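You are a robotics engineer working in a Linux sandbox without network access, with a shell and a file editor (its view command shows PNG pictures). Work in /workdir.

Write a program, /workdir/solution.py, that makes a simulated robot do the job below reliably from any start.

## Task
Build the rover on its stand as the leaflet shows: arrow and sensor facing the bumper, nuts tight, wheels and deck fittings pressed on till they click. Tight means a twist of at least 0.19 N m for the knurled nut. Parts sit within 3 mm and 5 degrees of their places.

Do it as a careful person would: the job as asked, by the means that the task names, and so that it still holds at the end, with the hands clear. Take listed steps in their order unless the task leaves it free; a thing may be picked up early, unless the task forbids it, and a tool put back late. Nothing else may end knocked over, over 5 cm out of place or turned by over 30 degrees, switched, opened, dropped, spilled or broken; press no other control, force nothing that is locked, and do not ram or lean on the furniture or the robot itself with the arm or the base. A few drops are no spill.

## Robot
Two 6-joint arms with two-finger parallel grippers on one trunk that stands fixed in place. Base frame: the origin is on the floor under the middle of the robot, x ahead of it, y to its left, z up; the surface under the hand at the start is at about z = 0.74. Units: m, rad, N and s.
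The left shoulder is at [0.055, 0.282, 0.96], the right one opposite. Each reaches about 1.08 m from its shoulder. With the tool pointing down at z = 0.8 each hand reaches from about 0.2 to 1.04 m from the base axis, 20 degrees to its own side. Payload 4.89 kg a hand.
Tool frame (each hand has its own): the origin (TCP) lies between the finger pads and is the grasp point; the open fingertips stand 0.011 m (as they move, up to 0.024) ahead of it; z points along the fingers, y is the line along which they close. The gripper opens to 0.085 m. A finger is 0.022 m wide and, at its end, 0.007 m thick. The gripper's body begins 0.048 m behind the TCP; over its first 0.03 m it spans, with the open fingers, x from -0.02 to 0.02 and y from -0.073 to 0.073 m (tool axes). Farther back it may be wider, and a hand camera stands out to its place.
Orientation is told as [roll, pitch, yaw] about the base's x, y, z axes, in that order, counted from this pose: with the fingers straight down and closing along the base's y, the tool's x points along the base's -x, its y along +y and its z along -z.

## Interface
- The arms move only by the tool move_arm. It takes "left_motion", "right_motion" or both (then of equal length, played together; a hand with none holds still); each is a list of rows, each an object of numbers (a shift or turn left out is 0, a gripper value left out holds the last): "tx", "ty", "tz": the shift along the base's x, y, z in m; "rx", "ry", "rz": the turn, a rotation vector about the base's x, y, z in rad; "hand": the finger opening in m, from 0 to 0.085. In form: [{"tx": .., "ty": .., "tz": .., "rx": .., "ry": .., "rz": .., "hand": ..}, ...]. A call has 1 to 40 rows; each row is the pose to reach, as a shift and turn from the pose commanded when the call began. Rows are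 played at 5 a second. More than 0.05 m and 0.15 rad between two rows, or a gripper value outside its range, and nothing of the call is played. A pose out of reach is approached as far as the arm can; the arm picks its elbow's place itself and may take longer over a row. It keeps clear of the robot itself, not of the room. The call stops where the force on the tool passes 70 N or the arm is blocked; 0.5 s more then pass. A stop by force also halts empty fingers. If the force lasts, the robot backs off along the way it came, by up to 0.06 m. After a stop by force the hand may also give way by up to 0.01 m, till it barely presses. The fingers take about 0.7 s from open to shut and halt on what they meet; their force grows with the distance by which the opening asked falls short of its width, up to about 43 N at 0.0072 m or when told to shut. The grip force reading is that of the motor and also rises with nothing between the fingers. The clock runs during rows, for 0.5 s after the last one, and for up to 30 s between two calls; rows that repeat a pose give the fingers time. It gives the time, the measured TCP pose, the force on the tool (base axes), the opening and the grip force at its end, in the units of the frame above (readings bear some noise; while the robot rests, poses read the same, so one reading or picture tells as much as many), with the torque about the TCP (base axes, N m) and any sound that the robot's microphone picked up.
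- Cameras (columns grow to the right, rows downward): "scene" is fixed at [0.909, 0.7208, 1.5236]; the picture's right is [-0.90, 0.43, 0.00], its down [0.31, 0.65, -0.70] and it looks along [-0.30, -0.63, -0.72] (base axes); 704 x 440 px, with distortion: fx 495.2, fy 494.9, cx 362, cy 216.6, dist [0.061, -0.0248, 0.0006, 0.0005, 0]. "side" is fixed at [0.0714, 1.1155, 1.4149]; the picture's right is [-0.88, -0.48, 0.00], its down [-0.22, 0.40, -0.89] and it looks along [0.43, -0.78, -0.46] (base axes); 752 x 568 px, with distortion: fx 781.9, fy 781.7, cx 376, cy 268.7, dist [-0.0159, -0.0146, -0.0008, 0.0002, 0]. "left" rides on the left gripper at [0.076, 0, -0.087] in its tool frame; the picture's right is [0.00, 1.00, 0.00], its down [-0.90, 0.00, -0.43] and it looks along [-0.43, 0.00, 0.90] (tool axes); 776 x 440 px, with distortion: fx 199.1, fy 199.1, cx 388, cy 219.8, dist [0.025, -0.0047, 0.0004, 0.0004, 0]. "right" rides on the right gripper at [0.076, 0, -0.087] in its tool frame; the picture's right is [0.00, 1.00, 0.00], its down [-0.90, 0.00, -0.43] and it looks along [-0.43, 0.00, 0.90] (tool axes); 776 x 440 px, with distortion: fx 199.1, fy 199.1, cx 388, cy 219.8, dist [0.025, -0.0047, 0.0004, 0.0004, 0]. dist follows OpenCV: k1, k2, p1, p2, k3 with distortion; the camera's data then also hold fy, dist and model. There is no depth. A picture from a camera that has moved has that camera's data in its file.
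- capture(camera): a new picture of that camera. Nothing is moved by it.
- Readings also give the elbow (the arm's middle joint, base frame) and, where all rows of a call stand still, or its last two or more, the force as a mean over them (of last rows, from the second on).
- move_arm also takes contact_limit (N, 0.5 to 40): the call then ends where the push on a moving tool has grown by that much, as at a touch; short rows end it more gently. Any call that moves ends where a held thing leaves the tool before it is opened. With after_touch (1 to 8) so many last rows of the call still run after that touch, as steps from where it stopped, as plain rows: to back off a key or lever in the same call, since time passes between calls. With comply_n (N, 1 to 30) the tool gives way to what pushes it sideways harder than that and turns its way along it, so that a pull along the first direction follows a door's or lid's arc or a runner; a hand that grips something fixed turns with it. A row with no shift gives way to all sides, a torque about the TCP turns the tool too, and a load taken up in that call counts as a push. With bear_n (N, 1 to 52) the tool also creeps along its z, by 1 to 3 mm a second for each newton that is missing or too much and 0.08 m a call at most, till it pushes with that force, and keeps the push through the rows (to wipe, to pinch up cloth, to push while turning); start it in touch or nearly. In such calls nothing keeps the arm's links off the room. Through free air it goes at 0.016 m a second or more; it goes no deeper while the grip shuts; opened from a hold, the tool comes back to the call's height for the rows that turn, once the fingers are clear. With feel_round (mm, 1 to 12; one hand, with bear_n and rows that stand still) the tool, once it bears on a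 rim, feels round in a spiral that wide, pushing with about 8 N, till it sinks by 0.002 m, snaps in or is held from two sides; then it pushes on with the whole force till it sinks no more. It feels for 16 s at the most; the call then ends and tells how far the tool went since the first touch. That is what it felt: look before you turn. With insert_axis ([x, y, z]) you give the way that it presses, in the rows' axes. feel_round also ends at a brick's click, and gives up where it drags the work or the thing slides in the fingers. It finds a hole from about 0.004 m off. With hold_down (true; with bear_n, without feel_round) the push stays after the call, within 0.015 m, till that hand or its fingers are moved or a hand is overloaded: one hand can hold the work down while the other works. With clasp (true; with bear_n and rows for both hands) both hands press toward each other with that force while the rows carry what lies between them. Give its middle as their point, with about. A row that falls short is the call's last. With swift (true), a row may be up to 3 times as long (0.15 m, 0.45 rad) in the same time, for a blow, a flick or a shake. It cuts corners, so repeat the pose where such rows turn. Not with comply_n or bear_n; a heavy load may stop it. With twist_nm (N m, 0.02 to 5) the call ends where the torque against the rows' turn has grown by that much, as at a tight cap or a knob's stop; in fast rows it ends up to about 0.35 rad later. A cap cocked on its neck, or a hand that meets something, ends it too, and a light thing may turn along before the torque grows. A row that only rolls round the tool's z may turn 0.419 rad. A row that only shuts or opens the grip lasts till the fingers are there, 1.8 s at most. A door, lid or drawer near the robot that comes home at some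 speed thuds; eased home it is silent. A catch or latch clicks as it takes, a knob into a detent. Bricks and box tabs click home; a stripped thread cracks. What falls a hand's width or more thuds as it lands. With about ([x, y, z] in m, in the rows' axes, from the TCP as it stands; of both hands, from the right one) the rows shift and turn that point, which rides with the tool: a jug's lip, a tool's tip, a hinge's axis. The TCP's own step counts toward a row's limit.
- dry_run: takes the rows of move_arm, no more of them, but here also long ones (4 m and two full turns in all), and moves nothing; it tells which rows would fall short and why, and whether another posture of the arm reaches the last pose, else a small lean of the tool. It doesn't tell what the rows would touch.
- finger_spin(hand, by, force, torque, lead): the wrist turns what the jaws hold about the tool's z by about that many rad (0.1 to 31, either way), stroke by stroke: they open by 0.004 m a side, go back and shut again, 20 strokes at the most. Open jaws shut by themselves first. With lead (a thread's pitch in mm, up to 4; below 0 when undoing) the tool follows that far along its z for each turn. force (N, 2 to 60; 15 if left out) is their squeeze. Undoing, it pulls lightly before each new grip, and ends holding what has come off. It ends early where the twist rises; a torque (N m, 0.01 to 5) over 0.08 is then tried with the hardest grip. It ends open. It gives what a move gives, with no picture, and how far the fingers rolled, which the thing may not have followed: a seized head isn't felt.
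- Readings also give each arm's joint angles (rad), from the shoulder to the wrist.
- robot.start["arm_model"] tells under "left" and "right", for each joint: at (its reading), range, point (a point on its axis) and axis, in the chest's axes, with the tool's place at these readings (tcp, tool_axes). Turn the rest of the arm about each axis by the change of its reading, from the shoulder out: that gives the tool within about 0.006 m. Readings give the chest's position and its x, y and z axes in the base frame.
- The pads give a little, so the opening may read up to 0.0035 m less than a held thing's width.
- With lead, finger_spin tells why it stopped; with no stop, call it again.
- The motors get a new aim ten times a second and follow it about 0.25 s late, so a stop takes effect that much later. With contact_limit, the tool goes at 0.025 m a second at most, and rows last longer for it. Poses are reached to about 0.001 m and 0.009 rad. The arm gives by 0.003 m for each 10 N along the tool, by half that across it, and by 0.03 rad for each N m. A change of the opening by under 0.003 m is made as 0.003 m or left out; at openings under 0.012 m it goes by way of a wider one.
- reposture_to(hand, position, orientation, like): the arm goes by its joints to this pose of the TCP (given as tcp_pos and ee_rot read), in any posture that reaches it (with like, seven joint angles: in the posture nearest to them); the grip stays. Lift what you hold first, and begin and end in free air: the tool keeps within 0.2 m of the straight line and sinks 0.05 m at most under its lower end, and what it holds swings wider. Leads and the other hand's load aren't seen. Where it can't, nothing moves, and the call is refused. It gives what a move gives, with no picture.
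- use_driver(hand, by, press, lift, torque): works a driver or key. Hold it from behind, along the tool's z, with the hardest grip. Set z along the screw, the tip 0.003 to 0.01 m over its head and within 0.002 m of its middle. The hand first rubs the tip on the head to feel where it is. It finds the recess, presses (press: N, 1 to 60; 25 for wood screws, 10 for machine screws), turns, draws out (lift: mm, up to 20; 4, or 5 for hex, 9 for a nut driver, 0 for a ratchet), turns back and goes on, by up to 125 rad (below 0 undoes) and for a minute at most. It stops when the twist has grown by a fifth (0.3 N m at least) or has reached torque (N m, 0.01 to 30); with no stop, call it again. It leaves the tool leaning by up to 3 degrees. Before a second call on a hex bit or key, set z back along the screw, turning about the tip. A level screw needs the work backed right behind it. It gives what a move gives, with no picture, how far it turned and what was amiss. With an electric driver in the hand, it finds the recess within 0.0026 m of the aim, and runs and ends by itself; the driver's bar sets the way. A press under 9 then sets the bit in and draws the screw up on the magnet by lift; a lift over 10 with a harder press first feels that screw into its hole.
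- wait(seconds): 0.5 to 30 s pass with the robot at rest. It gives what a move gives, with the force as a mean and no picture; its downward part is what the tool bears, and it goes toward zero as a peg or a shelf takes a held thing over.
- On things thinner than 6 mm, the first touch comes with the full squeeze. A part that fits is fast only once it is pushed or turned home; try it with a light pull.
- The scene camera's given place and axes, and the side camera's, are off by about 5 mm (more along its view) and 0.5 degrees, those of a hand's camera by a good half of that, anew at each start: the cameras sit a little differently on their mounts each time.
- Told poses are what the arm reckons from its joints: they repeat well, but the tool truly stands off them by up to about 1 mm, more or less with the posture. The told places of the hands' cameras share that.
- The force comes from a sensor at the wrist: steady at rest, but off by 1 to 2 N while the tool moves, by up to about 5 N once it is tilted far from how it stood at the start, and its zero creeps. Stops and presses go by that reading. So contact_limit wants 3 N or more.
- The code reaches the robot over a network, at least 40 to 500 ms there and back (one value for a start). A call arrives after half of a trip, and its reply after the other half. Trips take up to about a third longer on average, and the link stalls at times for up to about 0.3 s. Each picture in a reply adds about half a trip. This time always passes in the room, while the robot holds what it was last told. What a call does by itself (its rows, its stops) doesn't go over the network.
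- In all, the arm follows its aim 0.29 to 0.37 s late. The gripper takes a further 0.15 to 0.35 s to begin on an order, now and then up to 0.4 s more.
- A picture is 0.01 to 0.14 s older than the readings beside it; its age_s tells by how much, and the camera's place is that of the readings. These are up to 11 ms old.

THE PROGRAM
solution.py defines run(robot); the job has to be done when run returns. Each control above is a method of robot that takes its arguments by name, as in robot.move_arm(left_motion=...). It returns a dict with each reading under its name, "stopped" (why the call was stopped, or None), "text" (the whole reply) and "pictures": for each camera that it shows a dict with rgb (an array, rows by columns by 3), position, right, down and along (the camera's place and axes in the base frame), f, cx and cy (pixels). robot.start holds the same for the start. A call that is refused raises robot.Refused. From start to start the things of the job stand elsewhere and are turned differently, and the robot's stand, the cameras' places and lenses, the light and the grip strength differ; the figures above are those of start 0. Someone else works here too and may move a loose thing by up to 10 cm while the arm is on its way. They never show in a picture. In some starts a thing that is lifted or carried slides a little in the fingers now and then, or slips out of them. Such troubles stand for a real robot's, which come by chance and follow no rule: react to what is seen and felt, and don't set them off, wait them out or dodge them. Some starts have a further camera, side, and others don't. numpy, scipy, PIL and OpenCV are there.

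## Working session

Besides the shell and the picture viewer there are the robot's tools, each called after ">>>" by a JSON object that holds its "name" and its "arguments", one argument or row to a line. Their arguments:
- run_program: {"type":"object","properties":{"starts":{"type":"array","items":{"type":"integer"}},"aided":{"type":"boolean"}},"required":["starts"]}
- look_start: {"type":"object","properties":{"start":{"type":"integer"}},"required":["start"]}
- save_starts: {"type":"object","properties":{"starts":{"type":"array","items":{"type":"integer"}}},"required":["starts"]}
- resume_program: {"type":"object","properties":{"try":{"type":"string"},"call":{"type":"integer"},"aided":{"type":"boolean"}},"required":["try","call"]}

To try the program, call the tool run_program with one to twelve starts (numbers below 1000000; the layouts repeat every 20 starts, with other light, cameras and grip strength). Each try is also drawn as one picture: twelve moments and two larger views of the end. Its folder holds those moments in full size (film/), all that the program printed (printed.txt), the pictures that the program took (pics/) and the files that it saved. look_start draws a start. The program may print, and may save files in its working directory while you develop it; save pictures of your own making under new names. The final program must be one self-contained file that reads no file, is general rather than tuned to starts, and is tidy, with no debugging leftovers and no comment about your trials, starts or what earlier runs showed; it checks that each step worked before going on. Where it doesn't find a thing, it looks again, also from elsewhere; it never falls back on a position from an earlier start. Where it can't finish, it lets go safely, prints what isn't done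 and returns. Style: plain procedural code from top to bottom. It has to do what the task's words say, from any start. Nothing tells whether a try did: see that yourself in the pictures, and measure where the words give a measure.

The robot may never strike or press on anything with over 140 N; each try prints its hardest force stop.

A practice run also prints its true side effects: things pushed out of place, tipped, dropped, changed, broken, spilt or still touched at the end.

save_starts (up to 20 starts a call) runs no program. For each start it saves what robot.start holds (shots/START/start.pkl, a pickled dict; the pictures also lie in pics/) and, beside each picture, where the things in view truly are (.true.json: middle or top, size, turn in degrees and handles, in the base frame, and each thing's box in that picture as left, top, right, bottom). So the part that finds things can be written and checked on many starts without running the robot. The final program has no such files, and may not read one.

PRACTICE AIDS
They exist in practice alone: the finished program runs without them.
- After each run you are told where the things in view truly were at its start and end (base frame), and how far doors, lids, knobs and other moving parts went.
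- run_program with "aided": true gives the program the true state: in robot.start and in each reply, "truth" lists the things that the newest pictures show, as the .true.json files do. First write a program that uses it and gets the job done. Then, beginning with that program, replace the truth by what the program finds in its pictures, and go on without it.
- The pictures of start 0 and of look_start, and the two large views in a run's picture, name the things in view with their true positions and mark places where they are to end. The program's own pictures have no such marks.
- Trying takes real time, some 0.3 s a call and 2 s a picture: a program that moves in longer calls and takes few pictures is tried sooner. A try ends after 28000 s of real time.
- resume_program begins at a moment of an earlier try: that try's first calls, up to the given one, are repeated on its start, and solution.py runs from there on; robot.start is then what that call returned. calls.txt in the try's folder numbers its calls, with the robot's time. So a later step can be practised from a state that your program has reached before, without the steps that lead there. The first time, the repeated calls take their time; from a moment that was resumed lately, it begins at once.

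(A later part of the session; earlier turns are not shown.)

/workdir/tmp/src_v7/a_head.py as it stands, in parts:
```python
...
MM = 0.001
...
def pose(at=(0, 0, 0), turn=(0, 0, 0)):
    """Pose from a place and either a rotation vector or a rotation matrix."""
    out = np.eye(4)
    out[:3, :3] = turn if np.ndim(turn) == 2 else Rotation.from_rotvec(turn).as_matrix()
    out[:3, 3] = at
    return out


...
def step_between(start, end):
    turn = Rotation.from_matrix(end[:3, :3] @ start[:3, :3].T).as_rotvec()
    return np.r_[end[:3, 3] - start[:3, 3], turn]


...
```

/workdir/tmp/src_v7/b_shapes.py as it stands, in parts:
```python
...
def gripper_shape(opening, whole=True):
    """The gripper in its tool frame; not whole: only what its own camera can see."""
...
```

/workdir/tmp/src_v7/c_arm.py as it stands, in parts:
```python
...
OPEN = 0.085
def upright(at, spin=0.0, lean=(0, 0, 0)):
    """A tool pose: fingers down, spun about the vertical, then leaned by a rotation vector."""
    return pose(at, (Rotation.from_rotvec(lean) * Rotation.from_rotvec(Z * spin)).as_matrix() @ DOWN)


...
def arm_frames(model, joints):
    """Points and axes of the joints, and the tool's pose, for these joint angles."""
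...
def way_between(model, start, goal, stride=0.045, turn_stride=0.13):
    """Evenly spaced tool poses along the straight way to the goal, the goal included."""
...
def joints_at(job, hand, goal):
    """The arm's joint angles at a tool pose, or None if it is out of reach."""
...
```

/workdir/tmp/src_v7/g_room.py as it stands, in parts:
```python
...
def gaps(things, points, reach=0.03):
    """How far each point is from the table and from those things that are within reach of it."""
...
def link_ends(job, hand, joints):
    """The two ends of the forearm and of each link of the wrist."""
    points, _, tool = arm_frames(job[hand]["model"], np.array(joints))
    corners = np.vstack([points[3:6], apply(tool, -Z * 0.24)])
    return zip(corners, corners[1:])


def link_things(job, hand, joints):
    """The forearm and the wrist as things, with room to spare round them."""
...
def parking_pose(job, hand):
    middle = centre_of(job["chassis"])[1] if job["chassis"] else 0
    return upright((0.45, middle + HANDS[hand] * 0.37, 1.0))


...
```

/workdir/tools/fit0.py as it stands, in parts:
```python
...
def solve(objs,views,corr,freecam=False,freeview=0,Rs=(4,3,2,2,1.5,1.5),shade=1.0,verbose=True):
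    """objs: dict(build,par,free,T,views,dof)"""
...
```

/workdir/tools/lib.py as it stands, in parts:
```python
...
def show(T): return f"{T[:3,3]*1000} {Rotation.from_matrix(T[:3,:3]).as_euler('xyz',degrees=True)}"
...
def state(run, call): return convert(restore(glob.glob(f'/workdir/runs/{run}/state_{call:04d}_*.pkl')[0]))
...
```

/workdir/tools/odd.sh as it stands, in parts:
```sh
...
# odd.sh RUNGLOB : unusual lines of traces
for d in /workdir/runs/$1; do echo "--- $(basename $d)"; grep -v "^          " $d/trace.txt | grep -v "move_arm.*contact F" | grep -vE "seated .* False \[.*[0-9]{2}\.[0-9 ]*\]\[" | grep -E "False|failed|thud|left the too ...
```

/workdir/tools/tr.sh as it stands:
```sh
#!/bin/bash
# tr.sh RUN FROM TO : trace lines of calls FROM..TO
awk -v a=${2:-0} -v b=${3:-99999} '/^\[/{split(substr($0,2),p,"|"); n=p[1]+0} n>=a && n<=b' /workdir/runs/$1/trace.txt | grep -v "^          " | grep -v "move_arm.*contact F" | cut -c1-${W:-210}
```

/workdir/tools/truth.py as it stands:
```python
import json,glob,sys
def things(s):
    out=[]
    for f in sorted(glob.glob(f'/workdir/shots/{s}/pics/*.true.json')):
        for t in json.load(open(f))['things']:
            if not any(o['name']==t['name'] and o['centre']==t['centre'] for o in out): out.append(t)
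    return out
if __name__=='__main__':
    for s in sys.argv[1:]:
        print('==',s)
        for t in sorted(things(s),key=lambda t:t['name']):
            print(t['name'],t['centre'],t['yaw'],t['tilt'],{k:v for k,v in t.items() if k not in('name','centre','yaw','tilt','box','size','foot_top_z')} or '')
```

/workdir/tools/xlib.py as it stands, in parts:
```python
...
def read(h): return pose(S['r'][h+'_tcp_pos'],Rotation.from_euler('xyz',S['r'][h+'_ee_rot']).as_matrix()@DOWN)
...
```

View /workdir/runs/024_start370/film.png

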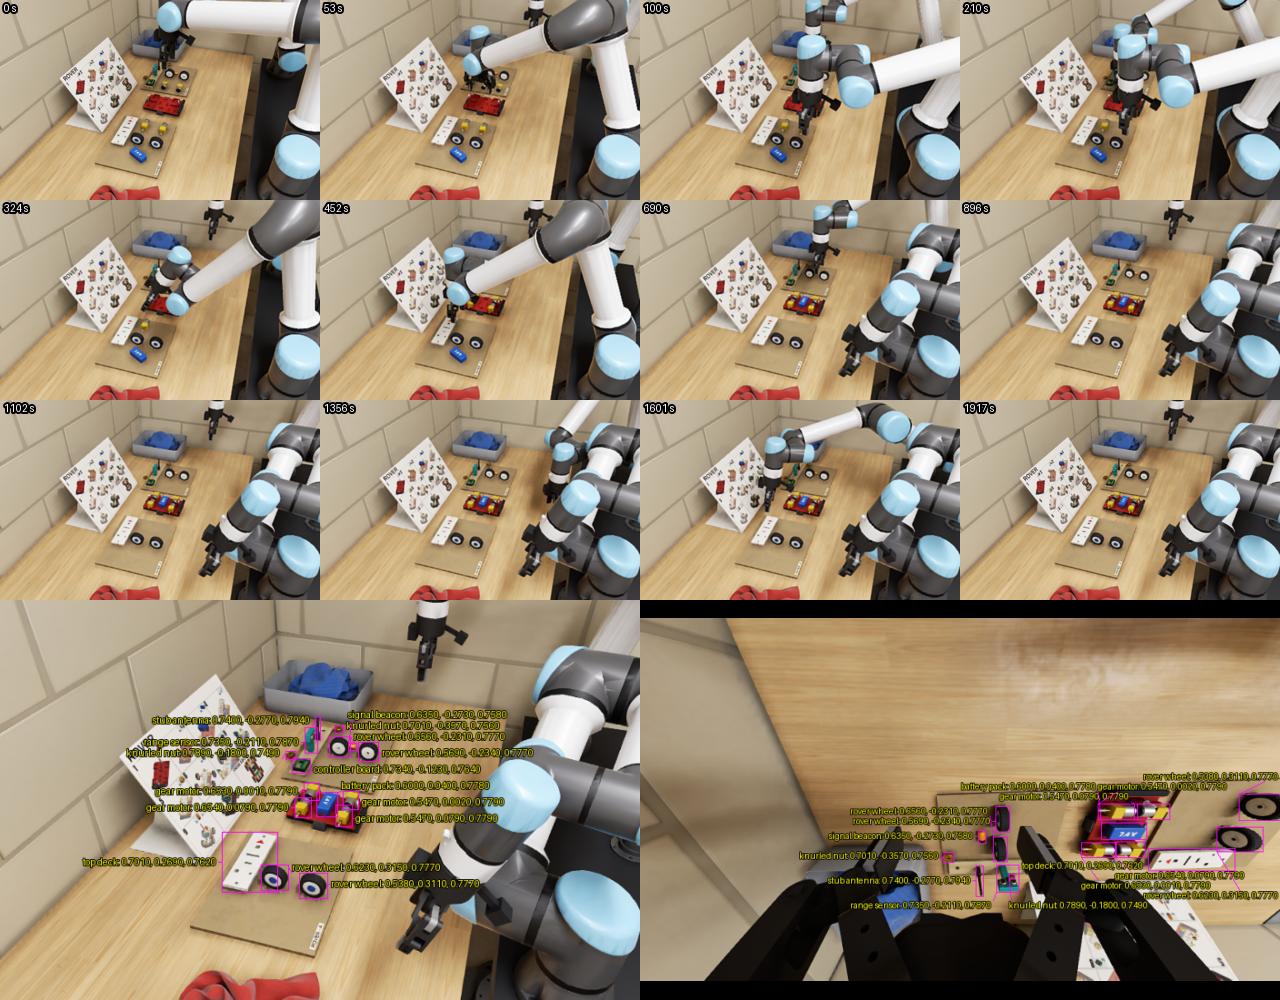

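```bash
cd /workdir && export OMP_NUM_THREADS=1 OPENBLAS_NUM_THREADS=1 && ls runs/024_start370/*.pkl | head -14 && sed -n 262,282p runs/024_start370/calls.txt | cut -c1-200 && cat > tmp/u1.py <<'E'
exec(open('/workdir/tools/lib.py').read())
for c in (265,276):
    job=state('024_start370',c)
    print(c,job['reply']['left_joint angles'],job['reply']['left_elbow'],job['reply']['left_tcp_pos'],job['reply']['left_ee_rot'])
m=job['left']['model']
for k,v in m.items(): print(k,v)
print(arm_frames(m,np.array(job['reply']['left_joint angles']))[0])
for p in [upright((.3095,.4153,1.0052),0,(0,0.5,0)),upright((.3428,.3706,.9943),0,(0,0.5,0)),upright((.2944,.3153,.9132)),upright((.3919,.3153,.9396),0,(0,0.3,0)),upright((.2944,.5153,.9132)),parking_pose(job,'left')]:
    j=joints_at(job,'left',p); print(show(p),j, None if j is None else arm_frames(m,j)[0][3:].ravel())
E
python3 tmp/u1.py
```

```text
runs/024_start370/state_0064_front_left_motor.pkl
runs/024_start370/state_0096_front_right_motor.pkl
runs/024_start370/state_0130_rear_left_motor.pkl
runs/024_start370/state_0165_rear_left_motor.pkl
runs/024_start370/state_0198_rear_right_motor.pkl
runs/024_start370/state_0232_battery.pkl
runs/024_start370/state_0265_deck.pkl
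runs/024_start370/state_0276_deck.pkl
runs/024_start370/state_0316_deck.pkl
runs/024_start370/state_0384_deck.pkl
runs/024_start370/state_0424_deck.pkl
runs/024_start370/state_0465_deck.pkl
runs/024_start370/state_0504_deck.pkl
runs/024_start370/state_0544_deck.pkl
262 504.0 s move_arm
263 504.2 s capture
264 506.0 s move_arm
265 506.2 s capture
266 510.6 s move_arm
267 513.5 s move_arm
268 513.7 s capture
269 516.9 s move_arm
270 517.1 s capture
271 520.1 s move_arm
272 520.4 s capture
273 522.2 s move_arm
274 523.3 s move_arm
275 524.4 s move_arm
276 525.4 s move_arm
277 526.5 s move_arm
278 529.5 s move_arm
279 529.8 s capture
280 531.4 s move_arm
281 531.6 s capture
282 534.4 s move_arm
265 [0.51, 0.387, 0.0, 1.93, 2.763, 1.806, 0.452] [0.196, 0.336, 1.354] [0.581, 0.0405, 0.9184] [0.002, -0.501, -0.004]
276 [-1.347, -1.044, 0.0, 2.552, 1.588, 1.211, -1.332] [-0.0139, 0.0599, 1.1738] [0.3052, 0.5102, 0.9811] [-0.004, -0.368, 0.002]
at [0.23 0.07 0.   1.63 1.7  1.57 0.23]
range [[-2.97  2.97]
 [-1.66  1.95]
 [ 0.    0.  ]
 [ 0.03  2.86]
 [-1.15  4.76]
 [-2.97  2.97]
 [-3.05  3.05]]
point [[0.06 0.42 0.  ]
 [0.03 0.29 0.  ]
 [0.03 0.29 0.  ]
 [0.09 0.41 0.42]
 [0.47 0.32 0.37]
 [0.44 0.19 0.37]
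 [0.53 0.17 0.27]]
axis [[ 0.    0.   -1.  ]
 [ 0.23  0.97  0.  ]
 [ 0.    0.    0.  ]
 [ 0.23  0.97  0.  ]
 [-0.23 -0.97  0.  ]
 [ 0.97 -0.23 -0.  ]
 [ 0.   -0.    1.  ]]
slides [0. 0. 0. 0. 0. 0. 0.]
tcp [0.53 0.17 0.13]
tool_axes [[-1. -0.  0.]
 [-0.  1.  0.]
 [-0.  0. -1.]]
chest [-0.    0.    0.96]
[[ 0.06  0.42  0.96]
 [ 0.19  0.39  0.96]
 [ 0.19  0.39  0.96]
 [-0.01  0.06  1.17]
 [ 0.07  0.44  1.2 ]
 [ 0.2   0.41  1.2 ]
 [ 0.25  0.51  1.11]]
[ 309.5  415.3 1005.2] [180.   -28.65 180.  ] [-0.36 -0.3   0.    2.14  1.36  1.74 -0.32] [-0.06  0.37  1.37  0.3   0.5   1.26  0.34  0.38  1.26  0.38  0.42  1.13]
[342.8 370.6 994.3] [180.   -28.65 180.  ] [-0.22 -0.19  0.    2.08  1.4   1.67 -0.19] [-0.02  0.4   1.38  0.35  0.48  1.25  0.37  0.35  1.25  0.41  0.37  1.12]
[294.4 315.3 913.2] [180.   0. 180.] [-0.13 -0.6   0.    2.58  1.98  1.57 -0.13] [-0.18  0.38  1.31  0.18  0.43  1.16  0.2   0.3   1.16  0.29  0.32  1.06]
[391.9 315.3 939.6] [180.   -17.19 180.  ] [-0.07 -0.11  0.    2.17  1.75  1.59 -0.07] [0.01 0.41 1.38 0.36 0.43 1.2  0.37 0.31 1.2  0.43 0.32 1.08]
[294.4 515.3 913.2] [180.   0. 180.] [-0.94 -0.62  0.    2.59  1.97  1.57 -0.94] [-0.08  0.22  1.31  0.13  0.51  1.15  0.24  0.43  1.15  0.29  0.51  1.05]
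[ 450.    410.44 1000.  ] [180.   0. 180.] [-0.33 -0.25  0.    2.15  1.91  1.57 -0.33] [-0.04  0.38  1.37  0.31  0.5   1.24  0.36  0.38  1.24  0.45  0.41  1.14]
```

```bash
cd /workdir && grep -n "== board" runs/024_start375/trace.txt | head -3; W=230 tools/tr.sh 024_start375 600 760 | sed 's/np.float64//g' | head -90
```

```text
228:[607|1479] == board real 3211s
240:[638|1537] == board real 3301s
246:[660|1579] == board real 3370s
[606|1473]  rover True 0.63 [-0.7 -0.3 -0.4][-0.1  0.1 -0.2]  
[606|1473]  seated rear right wheel True [-0.2 -1.1  0.1][ 0.5 -0.4  0.4]
[607|1479] == board real 3211s
[613|1487]  refit board True 1.10 [860.2 -21.1 750.8][  20.1    4.3 -177.4] moved [ 0.3 -0.1  0.2]
[613|1487]  plan right board seat least 0.8 cost 0.84 w 36 pick spin -88 lean 7 room [6.2] place spin 90 lean 15 room [3.8] grip [-4.2 -0.  27.8] 9.6s
[618|1507]  approach right short -0.6 off [ 0.2  0.3 -0.6][ 0.1  0.3 -0. ] F [-0.7  0.5 -1.2]
[619|1509]  pick True w 0.038
[619|1509]  seated board False [ 158.1 -110.5  -50.2][   5.5  -29.5 -175.7]
[623|1515]  DROP board [ 148.8 -100.4   87.3]
[624|1516]  move_arm right {} | heard: thud F [-0.1, 1.0, -1.0] w 0.0481
[626|1520]  travel failed right [702.2  93.2 858.3][179.9 -15.1 -90. ] at [846.5  -6.2 874.8][178.4   5.5 105.7]
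[628|1523]  search board [844.4  -2.8 914.3]
[632|1528]  find board [((0.72), array([765. , -28.9, 788.4]))]
[638|1537]  refit board True 0.94 [771.9 -23.2 763.4][-165.9  -10.1  160.1] moved [  3.2   6.5 -29.3]
[638|1537] == board real 3301s
[644|1545]  refit board True 0.74 [771.6 -22.6 763. ][-162.6   -0.6  161.2] moved [-0.3  0.6 -0.4]
[644|1545]  plan right board REST least 0.8 cost 0.50 w 39 pick spin 75 lean 0 room [2.3] place spin 8 lean 0 room [12.] grip [-1.9 -0.2  9.6] 2.7s
[650|1560]  approach right short 0.0 off [-0.3  0.3  0. ][ 0.1 -0.2  0. ] F [-0.5  0.5 -1.3]
[651|1562]  pick True w 0.0385
[658|1576]  approach right short -0.0 off [ 0.3  0.  -0. ][-0.1 -0.1  0.2] F [-0.8  0.9 -1.2]
[660|1579] == board real 3370s
[667|1586]  refit board True 0.93 [518.7  21.6 756.9][-178.5    6.9  -82.1] moved [-0.3  1.8 -8.5]
[667|1586]  plan right board REST least -0.4 cost 3.32 w 49 pick spin 99 lean 37 room [4.6] place spin 90 lean 60 room [8.4] grip [-0.7  0.  14.2] 21.4s
[672|1620]  approach right short 0.2 off [ 0.4 -0.5 -0.1][-0.1 -0.  -0.1] F [0.1 0.7 0. ]
[673|1622]  pick True w 0.0504
[680|1635]  approach right short 6.8 off [ 0.5 -0.2  6.8][ 0.   0.1 -0.4] F [-1.3 -0.3 -0.8]
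[682|1639] == board real 3459s
[689|1650]  refit board True 0.75 [517.7  25.5 758.7][  1.7 -88.6  85.7] moved [-0.3  0.3 -2.1]
[689|1650]  plan left board seat least -0.4 cost 1.81 w 49 pick spin -93 lean 59 room [7.4] place spin 180 lean 30 room [2.2] grip [ 5.7  0.  25.3] 5.3s
[696|1668]  refit board True 0.83 [518.7  25.5 759.6][-14.4 -89.1 101.6] moved [ 1.  -0.   0.8]
[697|1673]  move_arm left {} | left hand out of reach, approached as far as the arm can: row 14 (row 14: the arm would meet the other arm; short by 0.007 m and 0.122 rad) F [-1.0, -0.2, -0.3] w 0.0572
[697|1673]  travel failed left [515.7 -33.4 788.2][179.6 -59.2  87.6] at [508.5 -12.3 834.8][147.6 -18.7 131.8]
[697|1673]  pick False w 0.0572
[697|1673] == board real 3516s
[704|1684]  refit board True 0.85 [518.5  25.4 759.1][-54.9 -88.7 141.4] moved [-0.2 -0.1 -0.4]
[704|1684]  plan left board seat least -0.4 cost 2.12 w 49 pick spin -92 lean 59 room [7.] place spin 180 lean 30 room [2.2] grip [ 5.7  0.  25.3] 5.1s
[711|1703]  refit board True 0.83 [518.3  25.7 759.9][  8.2 -89.2  79.2] moved [-0.2  0.3  0.7]
[712|1710]  move_arm left {} | left hand out of reach, approached as far as the arm can: row 14 (row 14: the arm would meet the other arm; short by 0.007 m and 0.122 rad) F [-0.6, -0.9, -0.1] w 0.0572
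[712|1710]  travel failed left [515.7 -33.3 788.4][-179.8  -59.2   87.2] at [508.1 -10.4 835.2][147.7 -19.2 131.6]
[712|1710]  pick False w 0.0572
[712|1710] == board real 3578s
[719|1720]  refit board True 0.88 [518.4  25.4 758.9][-40.9 -88.6 127.6] moved [ 0.1 -0.3 -1. ]
[719|1720]  plan left board seat least -0.4 cost 2.41 w 49 pick spin -92 lean 59 room [6.9] place spin 180 lean 30 room [2.2] grip [ 5.7  0.  25.3] 5.2s
[726|1737]  refit board True 0.84 [518.6  25.5 759.6][-15.6 -89.4 102.9] moved [0.2 0.1 0.7]
[727|1743]  move_arm left {} | left hand out of reach, approached as far as the arm can: row 14 (row 14: the arm would meet the other arm; short by 0.007 m and 0.122 rad) F [-0.7, -1.1, -0.3] w 0.0572
[727|1743]  travel failed left [515.7 -33.5 788. ][179.7 -59.4  87.6] at [508.2 -11.1 834.9][147.3 -18.3 132. ]
[727|1743]  pick False w 0.0572
[727|1743] == board real 3626s
[734|1753]  refit board True 0.85 [518.1  25.5 759. ][-59.2 -88.6 145.7] moved [-0.5  0.  -0.6]
[734|1753]  plan left board seat least -0.4 cost 2.72 w 49 pick spin -91 lean 59 room [6.8] place spin 180 lean 30 room [2.2] grip [ 5.7  0.  25.3] 2.9s
[741|1768]  refit board True 0.83 [518.8  25.7 758.7][ -1.2 -88.3  88.5] moved [ 0.8  0.1 -0.3]
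[742|1773]  move_arm left {} | left hand out of reach, approached as far as the arm can: row 13 (row 13: the arm would meet the other arm; short by 0.003 m and 0.052 rad) F [-0.8, -0.8, 0.2] w 0.0572
[742|1773]  travel failed left [516.1 -32.8 788.3][179.9 -58.3  87.4] at [509.  -11.6 833.1][148.  -19.8 130.7]
[742|1773]  pick False w 0.0572
[742|1773] == board real 3666s
[749|1785]  refit board True 0.88 [518.5  25.6 758.9][-35.9 -88.8 122.6] moved [-0.4 -0.1  0.1]
[749|1785]  plan left board seat least -0.4 cost 3.01 w 49 pick spin -92 lean 59 room [7.] place spin 180 lean 30 room [2.2] grip [ 5.7  0.  25.3] 2.7s
[756|1799]  refit board True 0.85 [518.5  25.7 759.5][ -6.7 -89.3  94. ] moved [0.1 0.1 0.7]
[757|1805]  move_arm left {} | left hand out of reach, approached as far as the arm can: row 14 (row 14: the arm would meet the other arm; short by 0.007 m and 0.122 rad) F [-0.9, -1.2, 0.1] w 0.0572
[757|1805]  travel failed left [515.7 -33.3 788. ][179.8 -59.3  87.5] at [508.4 -10.9 835.2][147.6 -18.7 131.5]
[757|1805]  pick False w 0.0572
[757|1805] == board real 3705s
```

```bash
cd /workdir && n=$(grep -m1 "== antenna" runs/024_start378/trace.txt | sed 's/^\[\([0-9]*\).*/\1/'); W=230 tools/tr.sh 024_start378 $n $((n+190)) | sed 's/np.float64//g' | head -70
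```

```text
[889|1958]  seated sensor True [-0.1 -0.3  0.5][-0.5 -0.1 -0.1]
[889|1958] == antenna real 3827s
[895|1971]  refit antenna True 1.14 [ 887.4 -339.8  757.4][  0.   -0.  177.5] moved [-0.1  0.5  0. ]
[895|1971]  plan right antenna seat least 0.8 cost 0.43 w 13 pick spin 12 lean 15 room [6.8] place spin 8 lean 15 room [6.1] grip [ 4.1  0.  33.4] 3.1s
[901|1985]  approach right short -0.4 off [ 0.2 -0.2 -0.3][ 0.2  0.4 -0.1] F [ 0.4 -1.3 -0.4]
[902|1987]  pick True w 0.0127
[902|1987]  seated antenna False [  92.5 -345.9  -41.5][-0.1 -0.2  0.2]
[904|1990]  DROP antenna [ 137.4 -329.6   65.9]
[909|1997]  search antenna [ 872.6 -342.8  866.7]
[917|2004]  find antenna [((1.01), array([1062.6, -345.9,  744. ]))]
[924|2018]  refit antenna True 1.15 [1081.8 -375.3  747.3][124.2 -83.5 179.3] moved [-0.6  0.2  1.2]
[924|2018]  lift False
[924|2018] == antenna real 3921s
[933|2030]  refit antenna True 1.14 [1081.9 -375.4  747.1][-104.1  -74.6   47. ] moved [ 0.1 -0.1 -0.2]
[933|2030]  plan right antenna REST least -1.6 cost 2.24 w 60 pick spin -132 lean 35 room [0.5] place spin -5 lean 6 room [12.] grip [-2.7 22.3 18.6] 21.5s
[941|2068]  approach right short 0.2 off [ 0.6 -0.1  0.4][-0.1  0.  -0.1] F [ 0.4 -1.8 -0.8]
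[944|2074]  pick False w 0.0691
[944|2074] == antenna real 3996s
[953|2087]  refit antenna True 1.18 [1063.7 -345.8  747.2][ 94.9  25.5 136.3] moved [-18.4  29.5   0. ]
[953|2087]  plan None 16.1s
[953|2087]  search antenna [1089.2 -321.   744.4]
[953|2087]  find antenna []
[953|2087] == antenna real 4030s
[953|2087]  search antenna [783.2 -50.8 792.2]
[961|2111]  find antenna [((0.76), array([981.5,  82.4, 766.5])), ((0.57), array([973. ,  44.6, 755.3]))]
[967|2122]  refit antenna True 0.71 [998.2 113.5 774.6][151.3  77.4  31.2] moved [-1.4  0.7  3.1]
[974|2134]  refit antenna True 0.68 [997.8 110.2 779.3][171.4  74.5  52.2] moved [-0.4 -3.3  4.7]
[974|2134]  plan left antenna REST least -0.4 cost 3.57 w 13 pick spin 61 lean 47 room [-0.4] place spin 0 lean 4 room [1.9] grip [-16.   0.  18.] 31.3s
[980|2174]  approach left short 1.9 off [-0.4  0.3  2.3][ 0.1 -0.2 -0.2] F [-2.7 -0.3  2.2]
[983|2179]  pick False w 0.0208
[983|2179] == antenna real 4161s
[990|2187]  refit antenna False -0.16 [997.6 110.  779.4][-110.7   42.8  136.1] moved [0. 0. 0.]
[990|2187]  search antenna [980.7  80.  770.2]
[990|2187]  find antenna []
[990|2187] == antenna real 4173s
[990|2187]  search antenna [732.  -96.5 744. ]
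[999|2199]  find antenna []
[999|2199]  search antenna [735.6  46.3 741.1]
[1008|2214]  find antenna []
[1008|2214]  search antenna [ 778.2 -303.7  796.3]
[1017|2230]  find antenna []
[1017|2230]  search antenna [842.4 286.4 771.1]
[1026|2246]  find antenna []
[1026|2246]  search antenna [ 571.9 -245.2  798.5]
[1035|2257]  find antenna []
[1035|2257]  search antenna [562.3 239.5 738.4]
[1044|2270]  find antenna []
[1044|2270]  search antenna [ 856.7 -445.4  773.1]
[1053|2282]  find antenna []
[1053|2282]  search antenna [848.5 350.4 796.8]
[1064|2301]  find antenna []
[1064|2301] == antenna real 4354s
[1064|2301]  search antenna [785.9 -54.  785.5]
[1073|2314]  find antenna []
[1073|2314]  search antenna [768.2  16.9 780.8]
```

```bash
cd /workdir && cat > solution.py <<'E'
import numpy as np
def run(robot):
    s = robot.start
    print({k: v for k, v in s.items() if k.startswith("left")})
    for name, row in (("+x", {"tx": .04}), ("-x", {"tx": -.04}), ("+y", {"ty": .04}), ("-y", {"ty": -.04}), ("+z", {"tz": .04}), ("-z", {"tz": -.04}), ("ry+", {"ry": .1}), ("ry-", {"ry": -.1})):
        r = robot.dry_run(left_motion=[row])
        print(name, r["text"][:300].replace("\n", " | "))
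    try:
        r = robot.reposture_to(hand="left", position=[0.45, 0.41, 1.0], orientation=[0, 0, 0], like=[0.23, 0.07, 0, 1.63, 1.7, 1.57, 0.23])
        print(r["text"])
    except robot.Refused as e:
        print("refused", e)
    # probe the body's limit with dry runs from the parking pose
    p = np.array([0.45, 0.41, 1.0])
    for z in (0.8, 0.9, 1.0):
        for y in (0.0, 0.2, 0.4, 0.55):
            for ry in (-0.5, 0, 0.5):
                rows = [{"ty": y - p[1], "tz": z - p[2], "ry": ry, "tx": 0.1}] + [{"ty": y - p[1], "tz": z - p[2], "ry": ry, "tx": x - p[0]} for x in np.arange(0.5, 0.15, -0.02)]
                r = robot.dry_run(left_motion=rows)
                print(z, y, ry, r["text"][:170].replace("\n", " | "))
E
```

```text
(no output)
```

>>> {"name": "resume_program", "arguments": {
  "try": "024_start370",
  "call": 276,
  "aided": true
}}

```text
start 370: the program ran to its end; ended at 538 s after 45 calls; force stops 0; side effects: none; picture: runs/025_start370/film.png
truly, at the start (base frame, m): gear motor middle [0.544, 0.212, 0.762], turned -88.0 degrees; gear motor middle [0.629, 0.216, 0.762], turned -88.0 degrees; gear motor middle [0.566, -0.135, 0.762], turned -88.0 degrees; gear motor middle [0.651, -0.132, 0.762], turned -88.0 degrees; battery pack middle [0.59, 0.383, 0.761], turned 156.0 degrees; top deck middle [0.701, 0.269, 0.762], turned 3.0 degrees; rover wheel middle [0.538, 0.311, 0.777], turned -177.0 degrees; rover wheel middle [0.623, 0.315, 0.777], turned -177.0 degrees; rover wheel middle [0.569, -0.234, 0.777], turned 2.0 degrees; rover wheel middle [0.656, -0.231, 0.777], turned -178.0 degrees; knurled nut middle [0.789, -0.18, 0.749], turned 67.0 degrees; knurled nut middle [0.701, -0.357,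 0.756], turned 14.0 degrees; controller board middle [0.734, -0.123, 0.764], turned -88.0 degrees; range sensor middle [0.735, -0.211, 0.787], turned -88.0 degrees; stub antenna middle [0.74, -0.277, 0.794], turned -88.0 degrees; signal beacon middle [0.635, -0.273, 0.758], turned 107.0 degrees
truly, at the end (base frame, m): gear motor middle [0.547, 0.079, 0.779], turned -91.0 degrees; gear motor middle [0.654, 0.079, 0.779], turned -91.0 degrees; gear motor middle [0.547, 0.002, 0.779], turned -89.0 degrees; gear motor middle [0.653, 0.001, 0.779], turned -89.0 degrees; battery pack middle [0.6, 0.04, 0.778], turned 90.0 degrees; top deck middle [0.701, 0.269, 0.762], turned 3.0 degrees; rover wheel middle [0.538, 0.311, 0.777], turned -177.0 degrees; rover wheel middle [0.623, 0.315, 0.777], turned -177.0 degrees; rover wheel middle [0.569, -0.234, 0.777], turned 2.0 degrees; rover wheel middle [0.656, -0.231, 0.777], turned -178.0 degrees; knurled nut middle [0.789, -0.18, 0.749], turned 67.0 degrees; knurled nut middle [0.701, -0.357, 0.756], turned 14.0 degrees; controller board middle [0.734, -0.123, 0.764], turned -88.0 degrees; range sensor middle [0.735, -0.211, 0.787], turned -88.0 degrees; stub antenna middle [0.74, -0.277, 0.794], turned -88.0 degrees; signal beacon middle [0.635, -0.273, 0.758], turned 107.0 degrees
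re reaches the last pose from here; it does wi
0.9 0.0 -0.5 every row is in reach
0.9 0.0 0 every row is in reach
0.9 0.0 0.5 every row is in reach
0.9 0.2 -0.5 left hand would fall short: row 14, 15, 16, 17, 18, 19 (row 14: the arm would meet the robot's body; short by 0.005 m and 0.0 rad; no clear posture reaches the last pose 
0.9 0.2 0 every row is in reach
0.9 0.2 0.5 every row is in reach
0.9 0.4 -0.5 left hand would fall short: row 7, 8, 9, 10, 11, 12, 13, 14, 15, 16, 17, 18, 19 (row 7: the arm would meet the robot's body; short by 0.014 m and 0.0 rad; no clear postur
0.9 0.4 0 left hand would fall short: row 15, 16, 17, 18, 19 (row 15: the arm would meet the robot's body; short by 0.02 m and 0.0 rad; no clear posture reaches the last pose from 
0.9 0.4 0.5 left hand would fall short: row 18, 19 (row 18: the arm would meet the robot's body; short by 0.019 m and 0.0 rad; no clear posture reaches the last pose from here; it do
0.9 0.55 -0.5 left hand would fall short: row 10, 11, 12, 13, 14, 15, 16, 17, 18, 19 (row 10: the arm would meet the robot's body; short by 0.009 m and 0.0 rad; no clear posture reache
0.9 0.55 0 left hand would fall short: row 16, 17, 18, 19 (row 16: the arm would meet the robot's body; short by 0.008 m and 0.0 rad; no clear posture reaches the last pose from her
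0.9 0.55 0.5 every row is in reach
1.0 0.0 -0.5 every row is in reach
1.0 0.0 0 every row is in reach
1.0 0.0 0.5 every row is in reach
1.0 0.2 -0.5 every row is in reach
1.0 0.2 0 every row is in reach
1.0 0.2 0.5 every row is in reach
1.0 0.4 -0.5 left hand would fall short: row 9, 10, 11, 12, 13, 14, 15, 16, 17, 18, 19 (row 9: the arm would meet the robot's body; short by 0.011 m and 0.0 rad; no clear posture reac
1.0 0.4 0 left hand would fall short: row 15, 16, 17, 18, 19 (row 15: the arm would meet the robot's body; short by 0.019 m and 0.0 rad; no clear posture reaches the last pose from
1.0 0.4 0.5 left hand would fall short: row 18, 19 (row 18: the arm would meet the robot's body; short by 0.016 m and 0.0 rad; no clear posture reaches the last pose from here; it do
1.0 0.55 -0.5 left hand would fall short: row 14, 15, 16, 17, 18, 19 (row 14: the arm would meet the robot's body; short by 0.016 m and 0.0 rad; no clear posture reaches the last pose 
1.0 0.55 0 left hand would fall short: row 18, 19 (row 18: the arm would meet the robot's body; short by 0.02 m and 0.0 rad; no clear posture reaches the last pose from here; it doe
1.0 0.55 0.5 every row is in reach
```

```bash
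cd /workdir && head -c 5200 runs/025_start370/printed.txt
```

```text
{'left_tcp_pos': [0.3053, 0.5102, 0.981], 'left_ee_rot': [-0.003, -0.369, 0.002], 'left_force': [0.9, -0.2, -0.7], 'left_wrist_torque': [0.01, 0.09, 0.01], 'left_opening': 0.0853, 'left_grip_force': 0.0, 'left_joint angles': [-1.347, -1.044, 0.0, 2.552, 1.588, 1.211, -1.332], 'left_elbow': [-0.0138, 0.06, 1.1739], 'left hand out of reach, approached as far as the arm can': "row 1 (row 1: the arm would meet the robot's body; short by 0.023 m and 0.122 rad)", "left joints allow a turn about the tool's z of": [1.571, -4.363]}
+x left hand would fall short: row 1 (row 1: the arm would meet the robot's body; short by 0.04 m and 0.0 rad; another posture of the arm reaches the last pose)
-x left hand would fall short: row 1 (row 1: the arm would meet the robot's body; short by 0.019 m and 0.0 rad; no clear posture reaches the last pose from here; it does with the tool turned by [-0.175, 0.192, -0.07] rad about the base axes)
+y every row is in reach
-y left hand would fall short: row 1 (row 1: the arm would meet the robot's body; short by 0.039 m and 0.0 rad; no clear posture reaches the last pose from here; it does with the tool turned by [-0.244, 0.0, -0.087] rad about the base axes)
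+z every row is in reach
-z every row is in reach
ry+ left hand would fall short: row 1 (row 1: the arm would meet the robot's body; short by 0.0 m and 0.105 rad; no clear posture reaches the last pose from here; it does with the tool turned by [-0.244, 0.0, -0.07] rad about the base axes)
ry- every row is in reach
t: 529.6
left_tcp_pos: [0.4502, 0.4095, 0.9995]
left_ee_rot: [-0.001, 0.0, 0.003]
left_force: [0.3, 0.2, -0.2]
left_wrist_torque: [-0.03, 0.04, 0.0]
left_opening: 0.0853
left_grip_force: 0.1
left_joint angles: [-0.325, -0.244, 0.0, 2.155, 1.909, 1.571, -0.319]
left_elbow: [-0.0351, 0.381, 1.3719]
right_tcp_pos: [0.4499, -0.3297, 0.9999]
right_ee_rot: [0.0, 0.002, 0.0]
right_force: [0.4, -0.8, -1.1]
right_wrist_torque: [0.09, 0.07, 0.03]
right_opening: 0.0853
right_grip_force: 0.0
right_joint angles: [-0.113, -0.216, 0.0, 2.133, 1.915, 1.571, -0.113]
right_elbow: [-0.0301, -0.4032, 1.375]
chest position: [0.0, 0.0, 0.9599]
chest axes: [[1.0, -0.0001, 0.0], [0.0001, 1.0, -0.0001], [0.0, 0.0001, 1.0]]
0.8 0.0 -0.5 left hand would fall short: row 19 (row 19: the arm would meet the robot's body; short by 0.016 m and 0.0 rad; no clear posture reaches the last pose from here)
0.8 0.0 0 left hand would fall short: row 19 (row 19: the arm would meet the robot's body; short by 0.016 m and 0.0 rad; no clear posture reaches the last pose from here)
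0.8 0.0 0.5 left hand would fall short: row 19 (row 19: the arm would meet the robot's body; short by 0.02 m and 0.0 rad; no clear posture reaches the last pose from here)
0.8 0.2 -0.5 left hand would fall short: row 11, 12, 13, 14, 15, 16, 17, 18, 19 (row 11: the arm would meet the robot's body; short by 0.023 m and 0.0 rad; no clear posture reaches th
0.8 0.2 0 left hand would fall short: row 17, 18, 19 (row 17: the arm would meet the robot's body; short by 0.006 m and 0.0 rad; no clear posture reaches the last pose from here)
0.8 0.2 0.5 left hand would fall short: row 19 (row 19: the arm would meet the robot's body; short by 0.02 m and 0.0 rad; no clear posture reaches the last pose from here)
0.8 0.4 -0.5 left hand would fall short: row 5, 6, 7, 8, 9, 10, 11, 12, 13, 14, 15, 16, 17, 18, 19 (row 5: the arm would meet the robot's body; short by 0.011 m and 0.0 rad; no clear 
0.8 0.4 0 left hand would fall short: row 11, 12, 13, 14, 15, 16, 17, 18, 19 (row 11: the arm would meet the robot's body; short by 0.004 m and 0.0 rad; no clear posture reaches th
0.8 0.4 0.5 left hand would fall short: row 18, 19 (row 18: the arm would meet the robot's body; short by 0.01 m and 0.0 rad; no clear posture reaches the last pose from here)
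0.8 0.55 -0.5 left hand would fall short: row 6, 7, 8, 9, 10, 11, 12, 13, 14, 15, 16, 17, 18, 19 (row 6: the arm would meet the robot's body; short by 0.005 m and 0.0 rad; no clear pos
0.8 0.55 0 left hand would fall short: row 13, 14, 15, 16, 17, 18, 19 (row 13: the arm would meet the robot's body; short by 0.01 m and 0.0 rad; no clear posture reaches the last po
0.8 0.55 0.5 left hand would fall short: row 19 (row 19: the arm would meet the robot's body; short by 0.02 m and 0.0 rad; no clear posture reaches the last pose from here; it does wi
0.9 0.0 -0.5 every row is in reach
0.9 0.0 0 every row is in reach
0.9 0.0 0.5 every row is in reach
0.9 0.2 -0.5 left hand would fall short: row 14, 15, 16, 17, 18, 19 (row 14: the arm would meet the robot's body; short by 0.005 m and 0.0 rad; no clear posture reaches the last pose 
0.9 0.2 0 every row is in reach
0.9 0.2 0.5 every row is in reach
0.9 0.4 -0.5 left hand would fall short: row 7, 8, 9, 10, 11, 12, 13, 14, 15, 16, 17, 18, 19 (row 7: the arm would meet the robot's body; short by 0.014 m and 0.0 rad; no clear postur
0.9 0.4 0 left hand would fall short: row 15, 16, 17, 18, 19 (row 15: the arm would meet the robot's body; short by 0.02 m and 0.0 rad; no clear posture reaches the last pose from 
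0.9 0.4 0.5 left hand would fall short: row 18, 19 (row 18: the arm would meet the robot's body; short by 0.019 m and
```

```bash
cd /workdir && export OMP_NUM_THREADS=1 OPENBLAS_NUM_THREADS=1 && cat > tmp/u2.py <<'E'
exec(open('/workdir/tools/lib.py').read())
import re
job=state('024_start370',265); m=job['left']['model']
def raw_joints(m,goal):
    j=m['at']
    for tool in way_between(m, arm_frames(m,j)[2], goal, 0.1, 0.3):
        for _ in range(30):
            p,a,t=arm_frames(m,j); e=step_between(t,tool); J=np.c_[np.cross(a,t[:3,3]-p),a].T
            j=j+J.T@np.linalg.solve(J@J.T+1e-5*np.eye(6),e)*0.7
    return j
for l in open('runs/025_start370/printed.txt'):
    r=re.match(r"([\d.]+) ([\d.]+) (-?[\d.]+) left hand would.*\(row (\d+): .*short by ([\d.]+) m",l)
    if r:
        z,y,ry,row,sh=map(float,r.groups()); x=0.5-0.02*(row-2)+sh
        T=upright((x,y,z),0,(0,ry,0)); j=raw_joints(m,T); p=arm_frames(m,j)[0]
        print(z,y,ry,f"x {x:.3f}",j[[0,1,3]],"ok" if joints_at(job,'left',T) is not None else "NONE","d(p4..6,p0)",np.linalg.norm(p[4:]-p[0],axis=1),"d(.,p1)",np.linalg.norm(p[4:]-p[1],axis=1),"radial",np.linalg.norm((p[4:]-p[0])[:,:2],axis=1))
print()
for run,c,T in (('023_start335',638,pose(np.array([510.5,-19.8,828.8])*MM,Rotation.from_euler('xyz',[151.6,-19.7,129.3],degrees=True).as_matrix())),('024_start375',682,pose(np.array([508.5,-12.3,834.8])*MM,Rotation.from_euler('xyz',[147.6,-18.7,131.8],degrees=True).as_matrix()))):
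    job=state(run,c); j=raw_joints(job['left']['model'],T); P=parking_pose(job,'right'); jr=joints_at(job,'right',P)
    print(run,j); pl_=arm_frames(job['left']['model'],j)[0]; pr=arm_frames(job['right']['model'],jr)[0]; print(pl_[3:]); print(pr[3:],P[:3,3])
    pts=np.vstack([np.linspace(a,b,8) for a,b in link_ends(job,'left',j)])
    print('links',gaps(link_things(job,'right',jr),pts,0.3).min(),'gripper',gaps([{'shape':gripper_shape(OPEN),'pose':P}],pts,0.3).reshape(4,8).min(1))
    print([ (t['kind'],t['pose'][:3,3]) for t in job['things'] if t['kind'] in('bin','chassis')])
E
python3 tmp/u2.py
```

```text
0.8 0.0 -0.5 x 0.176 [1.25 0.36 2.39] ok d(p4..6,p0) [0.3  0.33 0.42] d(.,p1) [0.33 0.3  0.42] radial [0.3  0.33 0.42]
0.8 0.0 0.0 x 0.176 [0.99 0.25 2.33] ok d(p4..6,p0) [0.33 0.35 0.44] d(.,p1) [0.35 0.33 0.42] radial [0.31 0.34 0.44]
0.8 0.0 0.5 x 0.180 [0.78 0.32 2.18] ok d(p4..6,p0) [0.38 0.4  0.46] d(.,p1) [0.4  0.38 0.43] radial [0.37 0.39 0.46]
0.8 0.2 -0.5 x 0.343 [0.41 0.35 2.77] NONE d(p4..6,p0) [0.15 0.2  0.31] d(.,p1) [0.2  0.15 0.29] radial [0.15 0.2  0.31]
0.8 0.2 0.0 x 0.206 [ 0.45 -0.17  2.78] NONE d(p4..6,p0) [0.15 0.2  0.26] d(.,p1) [0.2  0.15 0.23] radial [0.13 0.19 0.26]
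0.8 0.2 0.5 x 0.180 [ 0.32 -0.03  2.58] ok d(p4..6,p0) [0.23 0.26 0.29] d(.,p1) [0.26 0.23 0.25] radial [0.2  0.24 0.29]
0.8 0.4 -0.5 x 0.451 [-0.43  0.34  2.78] NONE d(p4..6,p0) [0.15 0.2  0.33] d(.,p1) [0.2  0.15 0.29] radial [0.15 0.2  0.32]
0.8 0.4 0.0 x 0.324 [-0.45 -0.17  2.77] NONE d(p4..6,p0) [0.15 0.2  0.27] d(.,p1) [0.2  0.15 0.23] radial [0.13 0.19 0.26]
0.8 0.4 0.5 x 0.190 [-0.49 -0.29  2.78] NONE d(p4..6,p0) [0.15 0.2  0.2 ] d(.,p1) [0.2  0.15 0.17] radial [0.12 0.18 0.2 ]
0.8 0.55 -0.5 x 0.425 [-0.98  0.24  2.77] NONE d(p4..6,p0) [0.15 0.2  0.33] d(.,p1) [0.2  0.15 0.28] radial [0.15 0.2  0.32]
0.8 0.55 0.0 x 0.290 [-1.05 -0.17  2.78] NONE d(p4..6,p0) [0.15 0.2  0.26] d(.,p1) [0.2  0.15 0.23] radial [0.13 0.19 0.26]
0.8 0.55 0.5 x 0.180 [-1.02 -0.13  2.76] NONE d(p4..6,p0) [0.16 0.21 0.23] d(.,p1) [0.21 0.16 0.22] radial [0.14 0.19 0.23]
0.9 0.2 -0.5 x 0.265 [ 0.59 -0.42  2.77] NONE d(p4..6,p0) [0.15 0.2  0.27] d(.,p1) [0.2  0.15 0.25] radial [0.11 0.17 0.26]
0.9 0.4 -0.5 x 0.414 [-0.51 -0.4   2.77] NONE d(p4..6,p0) [0.15 0.2  0.29] d(.,p1) [0.2  0.15 0.25] radial [0.11 0.17 0.29]
0.9 0.4 0.0 x 0.260 [-0.63 -0.9   2.68] NONE d(p4..6,p0) [0.19 0.23 0.22] d(.,p1) [0.23 0.19 0.17] radial [0.05 0.14 0.2 ]
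0.9 0.4 0.5 x 0.199 [-0.47 -0.57  2.57] ok d(p4..6,p0) [0.23 0.27 0.22] d(.,p1) [0.27 0.23 0.19] radial [0.13 0.19 0.21]
0.9 0.55 -0.5 x 0.349 [-1.31 -0.7   2.77] NONE d(p4..6,p0) [0.16 0.21 0.26] d(.,p1) [0.2  0.16 0.2 ] radial [0.07 0.15 0.26]
0.9 0.55 0.0 x 0.228 [-1.34 -0.83  2.67] NONE d(p4..6,p0) [0.19 0.24 0.23] d(.,p1) [0.23 0.19 0.18] radial [0.07 0.15 0.21]
1.0 0.4 -0.5 x 0.371 [-0.65 -0.92  2.61] ok d(p4..6,p0) [0.22 0.26 0.29] d(.,p1) [0.26 0.22 0.25] radial [0.05 0.14 0.24]
1.0 0.4 0.0 x 0.259 [-0.63 -0.94  2.43] ok d(p4..6,p0) [0.29 0.32 0.27] d(.,p1) [0.31 0.29 0.24] radial [0.05 0.14 0.2 ]
1.0 0.4 0.5 x 0.196 [-0.48 -0.68  2.34] ok d(p4..6,p0) [0.32 0.35 0.26] d(.,p1) [0.35 0.32 0.24] radial [0.12 0.18 0.21]
1.0 0.55 -0.5 x 0.276 [-1.87 -1.14  2.48] ok d(p4..6,p0) [0.27 0.3  0.26] d(.,p1) [0.3  0.27 0.19] radial [0.01 0.13 0.2 ]
1.0 0.55 0.0 x 0.200 [-1.53 -0.98  2.43] ok d(p4..6,p0) [0.28 0.31 0.26] d(.,p1) [0.31 0.28 0.23] radial [0.04 0.14 0.19]

023_start335 [ 0.76  0.7   0.    1.5   1.92  2.11 -0.14]
[[ 0.25  0.23  1.29]
 [ 0.48  0.01  1.06]
 [ 0.4  -0.08  1.06]
 [ 0.48 -0.1   0.95]]
[[-0.02 -0.41  1.38]
 [ 0.35 -0.41  1.24]
 [ 0.35 -0.28  1.24]
 [ 0.45 -0.28  1.14]] [ 0.45 -0.28  1.  ]Traceback (most recent call last):
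  File "/workdir/tmp/u2.py", line 22, in <module>
    print('links',gaps(link_things(job,'right',jr),pts,0.3).min(),'gripper',gaps([{'shape':gripper_shape(OPEN),'pose':P}],pts,0.3).reshape(4,8).min(1))
                                                                            ~~~~~~~~~~~~~~~~~~~~~~~~~~~~~~~~~~~~~~~~~~~~~~~~~~~~~~~~~~~~~~^^^^^
ValueError: cannot reshape array of size 24 into shape (4,8)
```

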